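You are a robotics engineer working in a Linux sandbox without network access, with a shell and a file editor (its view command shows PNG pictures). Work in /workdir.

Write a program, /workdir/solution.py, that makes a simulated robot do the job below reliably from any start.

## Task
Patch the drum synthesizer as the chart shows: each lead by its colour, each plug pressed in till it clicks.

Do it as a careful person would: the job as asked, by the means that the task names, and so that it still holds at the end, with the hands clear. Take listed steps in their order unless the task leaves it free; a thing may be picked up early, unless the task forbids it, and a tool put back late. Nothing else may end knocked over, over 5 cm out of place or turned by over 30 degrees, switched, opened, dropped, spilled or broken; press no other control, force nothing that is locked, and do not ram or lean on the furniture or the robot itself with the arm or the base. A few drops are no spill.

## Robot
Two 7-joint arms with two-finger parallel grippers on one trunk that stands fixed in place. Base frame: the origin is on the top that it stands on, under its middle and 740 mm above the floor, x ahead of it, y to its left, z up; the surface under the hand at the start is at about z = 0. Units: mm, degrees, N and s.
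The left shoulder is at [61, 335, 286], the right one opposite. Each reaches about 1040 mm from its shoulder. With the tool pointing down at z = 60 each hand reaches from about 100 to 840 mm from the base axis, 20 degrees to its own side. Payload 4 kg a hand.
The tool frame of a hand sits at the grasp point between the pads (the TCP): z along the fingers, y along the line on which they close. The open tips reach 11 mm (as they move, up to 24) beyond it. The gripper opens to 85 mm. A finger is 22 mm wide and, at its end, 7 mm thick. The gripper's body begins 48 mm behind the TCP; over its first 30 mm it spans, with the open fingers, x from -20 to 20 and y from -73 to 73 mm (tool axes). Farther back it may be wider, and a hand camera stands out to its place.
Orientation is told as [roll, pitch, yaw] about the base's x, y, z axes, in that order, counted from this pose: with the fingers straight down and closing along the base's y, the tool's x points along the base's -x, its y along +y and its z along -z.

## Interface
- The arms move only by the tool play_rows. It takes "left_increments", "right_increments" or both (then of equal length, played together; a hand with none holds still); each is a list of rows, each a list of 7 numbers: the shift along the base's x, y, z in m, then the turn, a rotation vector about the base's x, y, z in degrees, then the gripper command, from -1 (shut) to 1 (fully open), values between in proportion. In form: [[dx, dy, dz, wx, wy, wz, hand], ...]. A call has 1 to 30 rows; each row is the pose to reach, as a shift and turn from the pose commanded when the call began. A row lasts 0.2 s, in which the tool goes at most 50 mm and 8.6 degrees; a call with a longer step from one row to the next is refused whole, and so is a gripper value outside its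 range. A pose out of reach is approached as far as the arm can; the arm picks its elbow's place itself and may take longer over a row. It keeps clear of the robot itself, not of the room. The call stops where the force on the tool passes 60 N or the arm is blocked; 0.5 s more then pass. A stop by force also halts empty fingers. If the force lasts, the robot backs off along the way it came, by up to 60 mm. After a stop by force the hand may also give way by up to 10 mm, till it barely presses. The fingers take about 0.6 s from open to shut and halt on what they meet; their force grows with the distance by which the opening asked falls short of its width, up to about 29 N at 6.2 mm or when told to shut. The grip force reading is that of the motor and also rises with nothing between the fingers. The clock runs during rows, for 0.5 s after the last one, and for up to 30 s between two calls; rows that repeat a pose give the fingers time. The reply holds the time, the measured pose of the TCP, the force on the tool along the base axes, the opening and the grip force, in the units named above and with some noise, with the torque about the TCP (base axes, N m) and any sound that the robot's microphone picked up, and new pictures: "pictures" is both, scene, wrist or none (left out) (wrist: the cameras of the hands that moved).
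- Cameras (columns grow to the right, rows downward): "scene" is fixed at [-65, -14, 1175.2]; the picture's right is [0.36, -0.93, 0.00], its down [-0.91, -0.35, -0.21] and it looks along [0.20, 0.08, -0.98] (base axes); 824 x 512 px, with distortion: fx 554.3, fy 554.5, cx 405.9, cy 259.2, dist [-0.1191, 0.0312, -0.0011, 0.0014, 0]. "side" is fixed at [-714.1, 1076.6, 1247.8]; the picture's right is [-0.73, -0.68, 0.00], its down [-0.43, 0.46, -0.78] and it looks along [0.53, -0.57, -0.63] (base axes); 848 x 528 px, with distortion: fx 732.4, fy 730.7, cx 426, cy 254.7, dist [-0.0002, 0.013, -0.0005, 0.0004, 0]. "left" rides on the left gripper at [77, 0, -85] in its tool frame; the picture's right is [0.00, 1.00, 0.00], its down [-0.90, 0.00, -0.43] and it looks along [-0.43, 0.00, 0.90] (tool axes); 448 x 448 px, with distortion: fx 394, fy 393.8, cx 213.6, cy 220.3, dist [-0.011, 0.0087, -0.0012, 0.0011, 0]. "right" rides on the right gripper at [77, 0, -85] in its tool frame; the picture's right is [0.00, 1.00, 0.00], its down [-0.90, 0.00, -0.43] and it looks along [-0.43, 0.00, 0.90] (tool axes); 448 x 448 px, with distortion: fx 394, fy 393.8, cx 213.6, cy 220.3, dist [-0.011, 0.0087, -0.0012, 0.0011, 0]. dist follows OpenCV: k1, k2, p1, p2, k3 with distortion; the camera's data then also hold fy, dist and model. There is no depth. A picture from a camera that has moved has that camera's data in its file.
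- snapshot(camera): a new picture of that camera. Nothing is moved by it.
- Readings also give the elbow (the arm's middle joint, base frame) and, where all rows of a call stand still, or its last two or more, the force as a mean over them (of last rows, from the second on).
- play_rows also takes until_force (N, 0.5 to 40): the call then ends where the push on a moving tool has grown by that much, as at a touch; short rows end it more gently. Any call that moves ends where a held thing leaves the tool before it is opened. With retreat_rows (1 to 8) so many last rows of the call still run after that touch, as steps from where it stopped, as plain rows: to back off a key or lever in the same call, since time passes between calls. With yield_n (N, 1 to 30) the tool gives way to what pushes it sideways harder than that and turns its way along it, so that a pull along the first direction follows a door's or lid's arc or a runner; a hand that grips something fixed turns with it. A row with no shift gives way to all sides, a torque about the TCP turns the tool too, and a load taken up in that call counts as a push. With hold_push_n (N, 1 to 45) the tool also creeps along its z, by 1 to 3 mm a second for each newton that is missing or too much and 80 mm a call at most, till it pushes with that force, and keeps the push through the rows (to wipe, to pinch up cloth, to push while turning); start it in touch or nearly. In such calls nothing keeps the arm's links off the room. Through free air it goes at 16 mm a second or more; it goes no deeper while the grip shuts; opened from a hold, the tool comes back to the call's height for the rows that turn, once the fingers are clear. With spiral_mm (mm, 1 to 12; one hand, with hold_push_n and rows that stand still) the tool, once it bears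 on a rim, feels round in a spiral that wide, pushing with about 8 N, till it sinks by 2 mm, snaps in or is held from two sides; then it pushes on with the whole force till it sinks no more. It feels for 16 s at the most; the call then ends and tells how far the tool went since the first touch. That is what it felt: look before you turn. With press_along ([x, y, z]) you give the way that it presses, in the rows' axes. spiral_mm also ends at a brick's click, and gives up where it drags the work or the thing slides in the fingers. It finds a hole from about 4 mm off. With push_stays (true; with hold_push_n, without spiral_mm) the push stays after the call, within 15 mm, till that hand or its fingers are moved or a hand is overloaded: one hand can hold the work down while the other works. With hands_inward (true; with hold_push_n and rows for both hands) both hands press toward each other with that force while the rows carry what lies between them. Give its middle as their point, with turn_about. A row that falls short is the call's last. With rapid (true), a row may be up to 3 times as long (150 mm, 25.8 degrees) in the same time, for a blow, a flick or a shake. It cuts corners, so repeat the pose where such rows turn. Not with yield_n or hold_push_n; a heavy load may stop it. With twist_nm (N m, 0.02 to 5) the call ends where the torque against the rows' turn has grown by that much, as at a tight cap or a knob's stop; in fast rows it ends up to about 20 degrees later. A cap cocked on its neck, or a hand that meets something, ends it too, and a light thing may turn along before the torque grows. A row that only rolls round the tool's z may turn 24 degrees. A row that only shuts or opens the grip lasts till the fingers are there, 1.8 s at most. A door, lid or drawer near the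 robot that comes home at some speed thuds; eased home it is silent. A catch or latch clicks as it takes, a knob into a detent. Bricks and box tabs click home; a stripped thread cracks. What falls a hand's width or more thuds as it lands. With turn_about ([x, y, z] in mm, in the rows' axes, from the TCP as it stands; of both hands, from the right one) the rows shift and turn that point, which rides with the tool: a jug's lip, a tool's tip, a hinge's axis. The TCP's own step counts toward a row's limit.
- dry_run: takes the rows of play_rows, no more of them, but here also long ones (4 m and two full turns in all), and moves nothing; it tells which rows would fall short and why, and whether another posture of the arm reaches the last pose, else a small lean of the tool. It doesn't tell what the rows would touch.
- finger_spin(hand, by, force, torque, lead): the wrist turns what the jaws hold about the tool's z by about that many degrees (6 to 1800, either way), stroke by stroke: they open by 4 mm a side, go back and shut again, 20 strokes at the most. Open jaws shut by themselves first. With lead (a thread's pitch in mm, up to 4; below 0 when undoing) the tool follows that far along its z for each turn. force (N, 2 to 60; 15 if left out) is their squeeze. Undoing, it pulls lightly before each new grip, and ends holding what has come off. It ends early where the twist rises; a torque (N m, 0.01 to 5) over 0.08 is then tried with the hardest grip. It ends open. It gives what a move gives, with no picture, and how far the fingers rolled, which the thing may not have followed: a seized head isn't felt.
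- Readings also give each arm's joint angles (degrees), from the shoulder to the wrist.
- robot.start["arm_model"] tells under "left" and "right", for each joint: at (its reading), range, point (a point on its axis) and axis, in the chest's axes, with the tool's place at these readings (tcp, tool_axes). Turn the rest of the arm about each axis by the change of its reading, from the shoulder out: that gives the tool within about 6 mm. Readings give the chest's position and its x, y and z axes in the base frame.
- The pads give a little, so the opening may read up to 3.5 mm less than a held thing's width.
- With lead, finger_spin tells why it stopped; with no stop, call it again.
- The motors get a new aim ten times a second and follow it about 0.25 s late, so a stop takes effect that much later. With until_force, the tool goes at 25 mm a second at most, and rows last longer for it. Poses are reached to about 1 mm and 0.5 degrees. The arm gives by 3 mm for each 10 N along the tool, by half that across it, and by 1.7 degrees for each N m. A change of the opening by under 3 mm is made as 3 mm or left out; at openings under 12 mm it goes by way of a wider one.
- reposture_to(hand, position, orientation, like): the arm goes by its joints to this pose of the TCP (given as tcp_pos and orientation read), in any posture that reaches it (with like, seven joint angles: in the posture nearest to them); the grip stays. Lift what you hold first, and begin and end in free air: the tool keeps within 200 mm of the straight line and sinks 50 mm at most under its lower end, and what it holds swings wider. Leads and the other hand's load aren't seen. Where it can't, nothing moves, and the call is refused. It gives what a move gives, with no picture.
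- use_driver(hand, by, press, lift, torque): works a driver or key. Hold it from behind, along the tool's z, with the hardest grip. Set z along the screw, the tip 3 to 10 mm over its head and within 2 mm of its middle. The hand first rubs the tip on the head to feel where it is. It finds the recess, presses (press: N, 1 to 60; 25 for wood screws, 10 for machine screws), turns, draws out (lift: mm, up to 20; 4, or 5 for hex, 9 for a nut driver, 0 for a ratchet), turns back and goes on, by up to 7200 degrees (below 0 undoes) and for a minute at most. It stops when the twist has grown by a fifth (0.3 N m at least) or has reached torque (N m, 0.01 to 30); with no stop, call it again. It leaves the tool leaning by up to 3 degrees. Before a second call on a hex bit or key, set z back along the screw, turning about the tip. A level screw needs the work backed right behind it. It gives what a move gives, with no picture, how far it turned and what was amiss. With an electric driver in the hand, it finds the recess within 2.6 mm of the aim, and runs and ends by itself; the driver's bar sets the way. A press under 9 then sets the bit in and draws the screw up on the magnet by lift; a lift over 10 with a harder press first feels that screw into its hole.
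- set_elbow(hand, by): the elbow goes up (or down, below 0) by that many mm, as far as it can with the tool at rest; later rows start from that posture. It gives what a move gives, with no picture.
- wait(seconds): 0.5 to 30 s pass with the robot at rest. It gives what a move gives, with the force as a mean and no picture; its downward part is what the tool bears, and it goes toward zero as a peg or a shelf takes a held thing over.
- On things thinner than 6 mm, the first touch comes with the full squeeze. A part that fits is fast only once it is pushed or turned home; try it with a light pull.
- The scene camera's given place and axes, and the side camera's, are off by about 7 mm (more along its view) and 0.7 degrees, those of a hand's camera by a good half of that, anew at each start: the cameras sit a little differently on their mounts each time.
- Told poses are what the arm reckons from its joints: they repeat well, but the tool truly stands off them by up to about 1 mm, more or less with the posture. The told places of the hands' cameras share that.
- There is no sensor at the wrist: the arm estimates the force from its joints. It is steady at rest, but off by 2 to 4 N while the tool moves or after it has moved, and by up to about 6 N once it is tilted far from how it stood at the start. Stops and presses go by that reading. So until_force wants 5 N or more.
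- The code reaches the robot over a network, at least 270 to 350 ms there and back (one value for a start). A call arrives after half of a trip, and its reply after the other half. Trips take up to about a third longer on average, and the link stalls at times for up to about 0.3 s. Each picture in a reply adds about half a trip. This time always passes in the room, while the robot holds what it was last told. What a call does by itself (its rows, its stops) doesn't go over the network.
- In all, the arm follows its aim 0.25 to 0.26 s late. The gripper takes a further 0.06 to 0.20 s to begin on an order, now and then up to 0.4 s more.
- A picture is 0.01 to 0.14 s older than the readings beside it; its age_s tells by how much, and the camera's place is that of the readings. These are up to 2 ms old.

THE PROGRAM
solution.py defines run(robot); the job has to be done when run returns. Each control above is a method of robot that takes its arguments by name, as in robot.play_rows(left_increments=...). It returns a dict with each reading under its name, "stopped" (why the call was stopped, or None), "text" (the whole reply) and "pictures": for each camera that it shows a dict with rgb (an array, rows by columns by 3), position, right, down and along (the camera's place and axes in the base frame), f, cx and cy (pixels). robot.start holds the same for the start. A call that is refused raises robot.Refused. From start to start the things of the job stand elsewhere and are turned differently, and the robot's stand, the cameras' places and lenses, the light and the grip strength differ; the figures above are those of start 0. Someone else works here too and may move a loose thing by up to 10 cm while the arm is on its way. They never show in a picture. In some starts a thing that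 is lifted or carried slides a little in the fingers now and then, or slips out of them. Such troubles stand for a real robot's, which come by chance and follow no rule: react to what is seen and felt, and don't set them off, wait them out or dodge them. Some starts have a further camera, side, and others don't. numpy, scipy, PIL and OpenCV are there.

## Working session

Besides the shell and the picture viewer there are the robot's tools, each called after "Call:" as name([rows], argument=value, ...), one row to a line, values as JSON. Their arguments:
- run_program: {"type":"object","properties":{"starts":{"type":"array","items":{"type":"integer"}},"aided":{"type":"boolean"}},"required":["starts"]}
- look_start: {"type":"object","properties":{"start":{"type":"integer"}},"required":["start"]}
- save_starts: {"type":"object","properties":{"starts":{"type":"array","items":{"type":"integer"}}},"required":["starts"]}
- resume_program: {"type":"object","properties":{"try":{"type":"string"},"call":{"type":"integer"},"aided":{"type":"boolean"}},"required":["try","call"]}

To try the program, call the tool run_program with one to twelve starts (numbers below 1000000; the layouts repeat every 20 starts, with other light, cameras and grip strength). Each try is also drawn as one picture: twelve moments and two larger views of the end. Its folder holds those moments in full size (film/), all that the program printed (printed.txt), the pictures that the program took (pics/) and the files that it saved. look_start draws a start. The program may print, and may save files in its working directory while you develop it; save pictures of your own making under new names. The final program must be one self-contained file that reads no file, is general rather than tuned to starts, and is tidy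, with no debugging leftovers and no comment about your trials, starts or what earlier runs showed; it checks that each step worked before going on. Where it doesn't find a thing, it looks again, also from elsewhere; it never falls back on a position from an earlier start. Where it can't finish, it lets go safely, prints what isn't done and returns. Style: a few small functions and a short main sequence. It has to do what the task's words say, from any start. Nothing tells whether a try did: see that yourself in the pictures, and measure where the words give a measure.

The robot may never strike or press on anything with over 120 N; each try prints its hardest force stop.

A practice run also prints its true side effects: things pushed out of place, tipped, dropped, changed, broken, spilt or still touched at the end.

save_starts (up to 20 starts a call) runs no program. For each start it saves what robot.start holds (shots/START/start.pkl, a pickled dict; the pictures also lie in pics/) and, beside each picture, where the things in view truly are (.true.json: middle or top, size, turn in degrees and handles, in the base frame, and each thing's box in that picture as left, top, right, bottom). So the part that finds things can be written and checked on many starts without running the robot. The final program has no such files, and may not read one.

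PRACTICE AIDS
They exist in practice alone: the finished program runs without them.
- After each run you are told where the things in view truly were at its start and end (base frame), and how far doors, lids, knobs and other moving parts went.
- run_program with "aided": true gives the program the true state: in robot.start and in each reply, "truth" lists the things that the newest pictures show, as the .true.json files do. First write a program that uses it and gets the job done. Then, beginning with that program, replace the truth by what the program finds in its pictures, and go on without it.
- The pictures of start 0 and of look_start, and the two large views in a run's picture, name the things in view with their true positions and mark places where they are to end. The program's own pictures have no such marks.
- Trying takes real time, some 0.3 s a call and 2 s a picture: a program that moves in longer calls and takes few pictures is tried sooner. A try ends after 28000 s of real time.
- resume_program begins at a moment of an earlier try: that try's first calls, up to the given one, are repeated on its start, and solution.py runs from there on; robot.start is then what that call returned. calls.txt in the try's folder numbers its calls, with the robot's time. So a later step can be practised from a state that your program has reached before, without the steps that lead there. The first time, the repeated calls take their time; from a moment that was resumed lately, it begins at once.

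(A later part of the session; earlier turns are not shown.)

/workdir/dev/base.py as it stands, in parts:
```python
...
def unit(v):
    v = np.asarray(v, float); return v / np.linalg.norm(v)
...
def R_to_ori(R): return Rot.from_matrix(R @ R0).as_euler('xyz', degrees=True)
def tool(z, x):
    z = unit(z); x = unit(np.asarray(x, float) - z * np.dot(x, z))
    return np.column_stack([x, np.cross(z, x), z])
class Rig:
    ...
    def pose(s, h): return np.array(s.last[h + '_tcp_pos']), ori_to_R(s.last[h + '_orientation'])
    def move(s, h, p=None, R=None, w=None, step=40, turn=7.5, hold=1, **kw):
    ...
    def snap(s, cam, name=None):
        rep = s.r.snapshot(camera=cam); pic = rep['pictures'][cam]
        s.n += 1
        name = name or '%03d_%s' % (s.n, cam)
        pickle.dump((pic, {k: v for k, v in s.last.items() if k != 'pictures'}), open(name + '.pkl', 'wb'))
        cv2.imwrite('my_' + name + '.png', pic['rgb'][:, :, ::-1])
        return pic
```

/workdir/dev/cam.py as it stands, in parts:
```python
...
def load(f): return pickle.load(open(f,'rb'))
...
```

View /workdir/w/a.png

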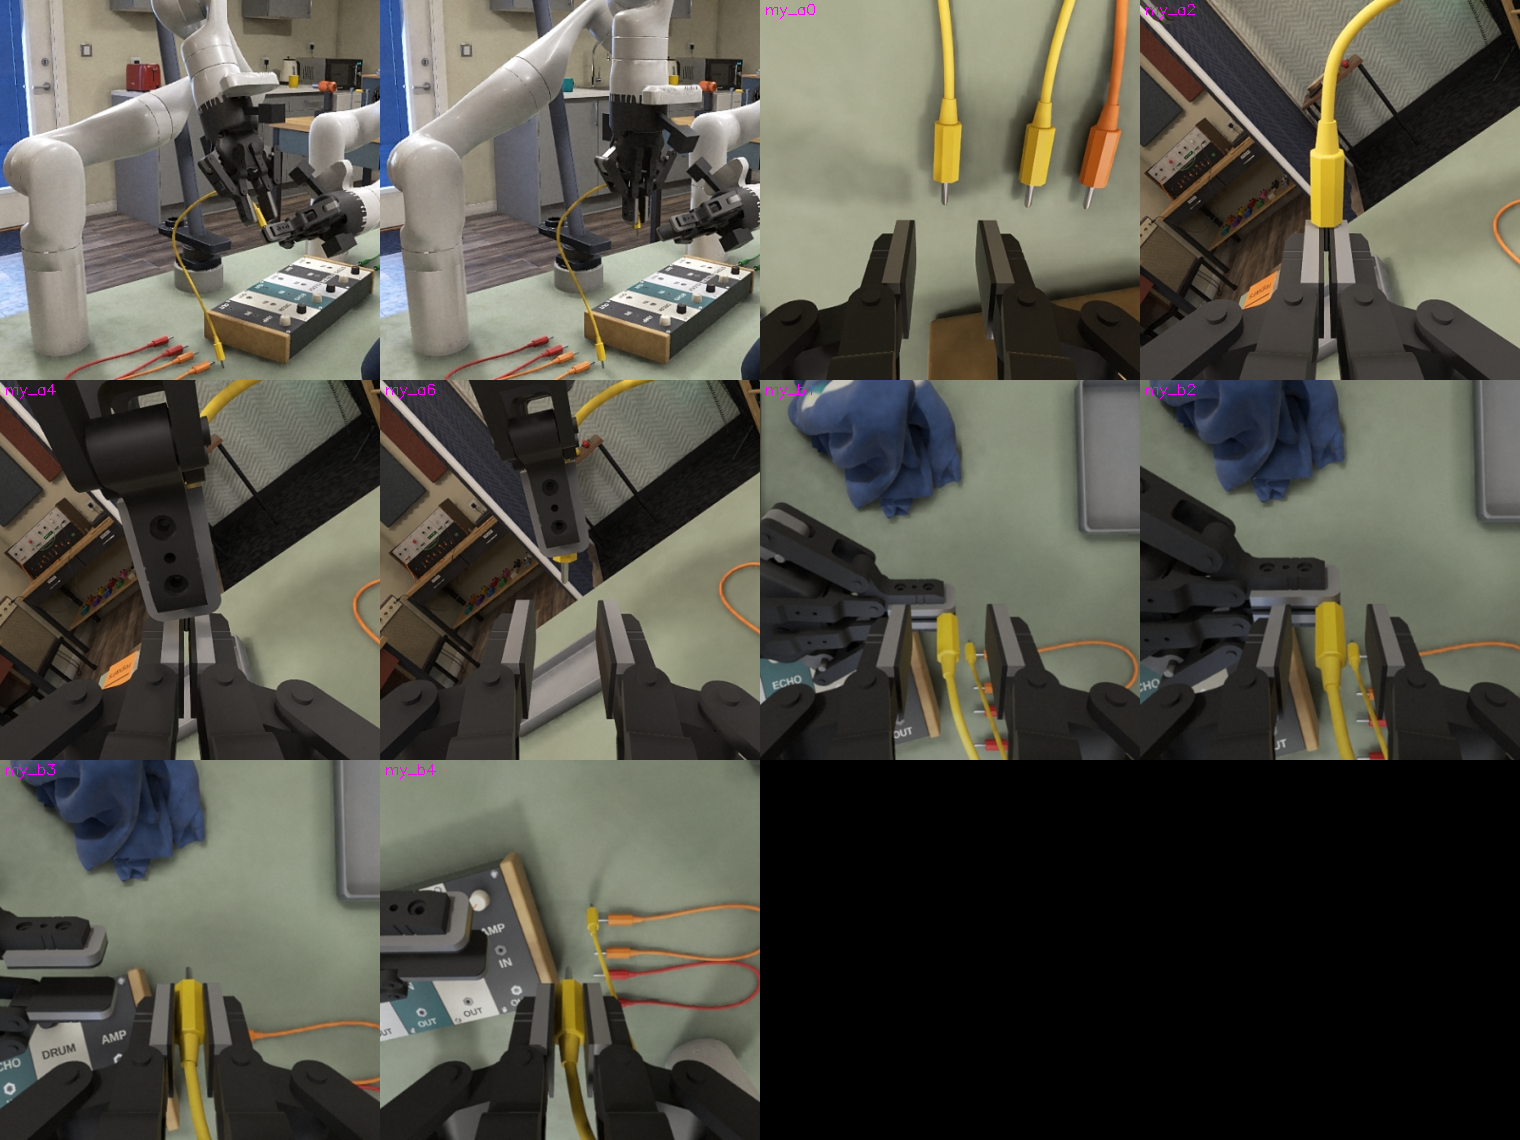

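```bash
cd /workdir; cat > dev/kin.py <<'EOF'
class Chain:
    """Forward and inverse kinematics of one arm, in the base frame."""
    def __init__(s, start, hand):
        m = start['arm_model'][hand]
        o = np.array(start['chest position'])
        s.at, s.axis = np.array(m['at']), np.array([unit(a) for a in m['axis']])
        s.point, s.tcp = np.array(m['point']) + o, np.array(m['tcp']) + o
        s.R = Rot.from_matrix(np.array(m['tool_axes']).T).as_matrix()
        s.lo, s.hi = np.array(m['range']).T
        s.side = np.sign(s.point[0][1])
    def fk(s, q):
        R, t, pts, axs = np.eye(3), np.zeros(3), [], []
        for a, p, T in zip(s.axis, s.point, Rot.from_rotvec(s.axis * (np.asarray(q) - s.at)[:, None], degrees=True).as_matrix()):
            pts.append(R @ p + t); axs.append(R @ a)
            t = t + R @ (p - T @ p); R = R @ T
        return R @ s.tcp + t, R @ s.R, np.array(pts), np.array(axs)
    def ik(s, p, R, q, n=50):
        q = np.array(q, float)
        lift = np.array([0.35, 0.35 * s.side, 1.0])
        for i in range(n):
            c, C, pts, axs = s.fk(q)
            e = np.r_[(p - c) / 300, Rot.from_matrix(R @ C.T).as_rotvec()]
            J = np.vstack([np.cross(axs, c - pts).T / 300, axs.T])
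            Ji = J.T @ np.linalg.inv(J @ J.T + 1e-3 * np.eye(6))
            g = np.zeros(7)
            if i < n - 10:
                g[:3] = np.cross(axs[:3], pts[3] - pts[:3]) @ lift / 1000
            dq = Ji @ (e - J @ g) + g
            q += np.degrees(dq * min(1, 0.4 / np.abs(dq).max()))
            q[::2] = (q[::2] + 180) % 360 - 180
            q[1::2] = np.clip(q[1::2], s.lo[1::2], s.hi[1::2])
        return q if np.linalg.norm(e) < 3e-3 else None
    def posture(s, p, R, bend=1):
        w = p - 310 * R[:, 2] - s.point[1]
        return s.ik(p, R, [-s.side * np.degrees(np.arctan2(w[1], w[0])) - 15, 40, -30, 100, 20, 60 * bend, 0])
EOF
cat > dev/k1.py <<'EOF'
exec(open('dev/base.py').read()); exec(open('dev/kin.py').read())
np.set_printoptions(precision=0,suppress=True)
s=pickle.load(open('shots/1/start.pkl','rb'))
A=Chain(s,'left');B=Chain(s,'right')
def T(az,lean=0):
    x=np.array([np.cos(np.radians(az)),np.sin(np.radians(az)),0]); l=np.radians(lean)
    return tool(np.sin(l)*x+[0,0,-np.cos(l)],x+[0,0,1])
def show(C,p,R,b=1):
    q=C.posture(np.array(p,float),R,b); print(p,R[:,0].round(1)*10,q,None if q is None else C.fk(q)[2][3])
print('A')
show(A,(407,330,450),T(180)); show(A,(407,330,450),T(-150));show(A,(330,430,330),T(0));show(A,(280,-200,300),T(-90,25));show(A,(340,-180,25),T(-90));show(A,(340,-180,25),T(90));show(A,(340,-180,25),T(0))
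for az in (0,-90,180,90): show(A,(260,40,200),T(az))
t=np.radians(35); d=np.array([np.sin(t),0,-np.cos(t)])
for y in (-200,-100,0,100,200,300): show(A,(330,y,230),tool([0,-1,0],-d),-1);show(A,(330,y,230),tool([0,-1,0],-d),1)
print('B')
for y in (-200,-100,0,100,200,300): show(B,(320,y,255),T(0,23))
for y in (-100,100,300): show(B,(150,y,100),T(-45,12)); show(B,(260,y,100),T(-45,12))
show(B,(350,-430,130),T(-45,12));show(B,(350,-200,420),T(-45,12))
EOF
python3 dev/k1.py
```

```text
A
(407, 330, 450) [-10.   0.   0.] [-56.  27. -96.  73.  28. 107. 149.] [155. 491. 663.]
(407, 330, 450) [-9. -5.  0.] [-56.  26. -94.  73.  27. 107. 120.] [150. 486. 667.]
(330, 430, 330) [10.  0.  0.] [-56.  -2. -34. 104.  -1.  78.  23.] [ 44. 318. 706.]
(280, -200, 300) [ 0. -9.  4.] [ 31.  29. -49.  85.  17.  51.  11.] [238. 233. 655.]
(340, -180, 25) [  0. -10.   0.] [ 47.  58. -28.  75.  29.  55.   9.] [306.  76. 514.]
(340, -180, 25) [ 0. 10.  0.] [  50.   56.  -23.   75.   24.   53. -167.] [290.  68. 521.]
(340, -180, 25) [10.  0.  0.] [ 48.  57. -26.  75.  27.  54. -80.] [300.  73. 517.]
(260, 40, 200) [10.  0.  0.] [ 16.  21. -51. 111.  20.  57. -76.] [203. 298. 680.]
(260, 40, 200) [  0. -10.   0.] [ 10.  25. -62. 111.  26.  59.   7.] [233. 309. 669.]
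(260, 40, 200) [-10.   0.   0.] [  8.  27. -65. 111.  28.  60.  95.] [243. 313. 664.]
(260, 40, 200) [ 0. 10.  0.] [  29.   16.  -32.  112.   11.   55. -157.] [164. 279. 690.]
(330, -200, 230) [-6.  0.  8.] [ 18.  58. -30. 124.  53. -69.  48.] [399. 228. 513.]
(330, -200, 230) [-6.  0.  8.] [ 18.  58. -30. 124.  53. -69.  48.] [400. 229. 513.]
(330, -100, 230) [-6.  0.  8.] [  4.  57. -27. 134.  67. -72.  51.] [413. 314. 515.]
(330, -100, 230) [-6.  0.  8.] [  3.  58. -28. 134.  67. -71.  51.] [413. 316. 514.]
(330, 0, 230) [-6.  0.  8.] [-12.  57. -22. 138.  86. -72.  49.] [401. 410. 519.]
(330, 0, 230) [-6.  0.  8.] [-13.  57. -23. 138.  86. -72.  49.] [401. 414. 518.]
(330, 100, 230) [-6.  0.  8.] [-27.  54. -14. 137. 107. -76.  41.] [361. 490. 532.]
(330, 100, 230) [-6.  0.  8.] [ -53.   71.  -51.  136.  -62.   41. -155.] [292. 651. 428.]
(330, 200, 230) [-6.  0.  8.] [-38.  52.  -5. 129. 124. -86.  34.] [320. 538. 543.]
(330, 200, 230) [-6.  0.  8.] [ -42.   53.  -10.  129.  -55.   82. -149.] [307. 557. 540.]
(330, 300, 230) [-6.  0.  8.] [-45.  53.   1. 117. 135. -98.  29.] [293. 571. 540.]
(330, 300, 230) [-6.  0.  8.] [ -47.   53.   -2.  117.  -44.   96. -153.] [283. 581. 540.]
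B
(320, -200, 255) [9. 0. 4.] [ 61. -12.  14. 132.  27.  46. -63.] [  23. -407.  698.]
(320, -100, 255) [9. 0. 4.] [ 38.   1. -20. 121.  27.  49. -75.] [  67. -332.  707.]
(320, 0, 255) [9. 0. 4.] [ 34.  16. -41. 107.  38.  60. -93.] [ 157. -272.  691.]
(320, 100, 255) [9. 0. 4.] [ 48.  28. -35.  91.  42.  68. -97.] [ 192. -190.  660.]
(320, 200, 255) [9. 0. 4.] [ 61.  39. -28.  70.  41.  76. -93.] [ 192. -105.  616.]
(320, 300, 255) [9. 0. 4.] [ 72.  53. -19.  39.  38.  87. -84.] [170. -13. 540.]
(150, -100, 100) [ 7. -7.  2.] [  64.   21.  -20.  134.   27.   38. -152.] [ 128. -200.  680.]
(260, -100, 100) [ 7. -7.  2.] [  37.   26.  -30.  127.   38.   41. -141.] [ 206. -226.  666.]
(150, 100, 100) [ 7. -7.  2.] [  70.   39.  -22.   97.   27.   58. -151.] [155. -83. 613.]
(260, 100, 100) [ 7. -7.  2.] [  56.   42.  -27.   92.   32.   60. -141.] [ 224. -101.  598.]
(150, 300, 100) [ 7. -7.  2.] [  82.   63.  -15.   42.   22.   85. -138.] [120.  40. 477.]
(260, 300, 100) [ 7. -7.  2.] [  73.   67.  -15.   34.   24.   88. -128.] [177.  38. 454.]
(350, -430, 130) [ 7. -7.  2.] [-36.  13. -27. 136.  31.  26. -62.] [ 133. -390.  696.]
(350, -200, 420) [ 7. -7.  2.] [ 19.  -1. -16.  88.  11.  91. -79.] [  50. -339.  707.]
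```

```bash
cd /workdir; cat > dev/vis.py <<'EOF'
def intrinsics(pic):
    return np.array([[pic['f'], 0, pic['cx']], [0, pic.get('fy', pic['f']), pic['cy']], [0, 0, 1.0]]), np.asarray(pic.get('dist', np.zeros(5)), float)
def cam_axes(pic): return np.array([pic['right'], pic['down'], pic['along']], float)
def project(pic, X):
    K, (k1, k2, p1, p2, k3) = intrinsics(pic)
    c = (np.asarray(X, float) - pic['position']) @ cam_axes(pic).T
    z = np.maximum(c[..., 2], 1e-3)
    x, y = np.clip(c[..., 0] / z, -2, 2), np.clip(c[..., 1] / z, -2, 2)
    r = x * x + y * y
    k = 1 + r * (k1 + r * (k2 + r * k3))
    return np.stack([K[0, 0] * (x * k + 2 * p1 * x * y + p2 * (r + 2 * x * x)) + K[0, 2],
                     K[1, 1] * (y * k + p1 * (r + 2 * y * y) + 2 * p2 * x * y) + K[1, 2]], -1)
def rays(pic, uv):
    n = cv2.undistortPoints(np.asarray(uv, float).reshape(-1, 1, 2), *intrinsics(pic)).reshape(-1, 2)
    return np.c_[n, np.ones(len(n))] @ cam_axes(pic)
def on_plane(pic, uv, point, normal=(0, 0, 1.0)):
    d, o = rays(pic, uv), pic['position']
    return o + d * (np.dot(np.subtract(point, o), normal) / (d @ normal))[:, None]
def sample(pic, X, image=None):
    uv = project(pic, X).astype(np.float32)
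    image = pic['rgb'] if image is None else image
    return cv2.remap(image, uv[..., 0], uv[..., 1], cv2.INTER_LINEAR, borderValue=0)
def grid(centre, half, step):
    t = np.arange(-half, half + step / 2, step)
    a, b = np.meshgrid(t, t, indexing='ij')
    return np.stack([a, b, 0 * a], -1) + centre
def rz(deg): return Rot.from_euler('z', deg, degrees=True).as_matrix()
PITCH, ROWS, PANEL_Z = 54.0, 47.0, 52.0
JACKS = np.array([[ROWS * (0.5 - r), PITCH * (2.5 - m), 0] for m in range(6) for r in (0, 1)])
def find_panel(pic, centre):
    G = grid([centre[0], centre[1], PANEL_Z], 360, 4.0)
    img = sample(pic, G, cv2.GaussianBlur(pic['rgb'], (0, 0), 1.5)).astype(np.float32)
    L = np.log(img + 12)
    feat = np.dstack([L.mean(2), 3 * (L[..., 1] - L[..., 0])])
    feat -= np.median(feat[img.sum(2) > 0], 0)
    feat[img.sum(2) == 0] = 0
    T = grid([0, 0, 0], 200, 4.0); best = (-1,)
    for yaw in range(-50, 51, 2):
        u, v, _ = np.moveaxis(T @ rz(yaw), -1, 0)
        m = np.floor(3 - v / PITCH).astype(int)
        inside = (m >= 0) & (m < 6) & (u > -55) & (u < 90)
        t = np.dstack([np.array([.4, -.7, .4, -.5, .4, -.7])[m % 6], np.array([-.2, -.2, -.2, 1.5, -.2, -.2])[m % 6]]) * inside[..., None]
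        sc = cv2.matchTemplate(feat.astype(np.float32), t.astype(np.float32), cv2.TM_CCORR) / (t ** 2).sum()
        i, j = np.unravel_index(sc.argmax(), sc.shape)
        if sc[i, j] > best[0]: best = (sc[i, j], G[i + 50, j + 50], yaw)
    return best
EOF
python3 - <<'EOF'
exec(open('/workdir/dev/base.py').read()); exec(open('/workdir/dev/vis.py').read())
p=pickle.load(open('/workdir/runs/003_start0/top.pkl','rb'))[0]
print(find_panel(p,[220,60]))
EOF
cat > dev/e4.py <<'EOF'
def T(az,lean=0):
    x=np.array([np.cos(np.radians(az)),np.sin(np.radians(az)),0]); l=np.radians(lean)
    return tool(np.sin(l)*x+[0,0,-np.cos(l)],x+[0,0,1])
def run(robot):
    g = Rig(robot)
    C={h:Chain(robot.start,h) for h in ('left','right')}
    def go(h,p,R):
        q=C[h].posture(np.array(p,float),R)
        t=g.last['t']
        g.last=robot.reposture_to(hand=h,position=[float(x) for x in p],orientation=[float(x) for x in R_to_ori(R)],like=[float(x) for x in q])
        print('go',h,np.round(p),np.round(q),g.last[h+'_joint angles'],np.round(g.last[h+'_tcp_pos']-np.array(p),1),g.last['stopped'],round(g.last['t']-t,1))
    p,R=g.pose('left'); g.move('left',[p[0],p[1],400])
    go('left',(400,330,450),T(-150)); g.snap('left','chart')
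    go('left',(340,430,330),T(0)); g.snap('left','lleft')
    p,R=g.pose('right'); g.move('right',[p[0],p[1],360])
    go('right',(290,50,330),T(0)); pic=g.snap('right','R0')
    sc,c,yaw=find_panel(pic,[220,60]); print('panel',sc,c,yaw)
    for k,(az,lean,off) in enumerate([(0,0,(0,0)),(90,20,(0,-40)),(90,-15,(0,40)),(180,0,(10,0)),(-40,0,(0,0))]):
        R=T(az,lean); look=R@np.array([-0.3,0,0.95]); cam=c+[*off,0]-look*230
        g.move('right',cam-R@[77,0,-85],R,hold=3) if k!=4 else go('right',cam-R@[77,0,-85],R)
        g.snap('right','R%d'%(k+1))
    go('right',(400,-420,300),T(0))
    for k,(az,lean,off) in enumerate([(0,0,(0,-40)),(-90,15,(0,-60)),(-90,-15,(0,-40)),(180,-10,(30,-60))]):
        R=T(az,lean); look=R@np.array([-0.3,0,0.95]); cam=c+[*off,0]-look*230
        g.move('left',cam-R@[77,0,-85],R,hold=3) if k else go('left',cam-R@[77,0,-85],R)
        g.snap('left','L%d'%(k+1))
    g.move('left',(280,-170,300),T(-90,25)); g.snap('left','lright')
EOF
cat dev/base.py dev/kin.py dev/vis.py dev/e4.py > solution.py
```

```text
(np.float64(0.5137191937177993), array([212.,  40.,  52.]), 12)
```

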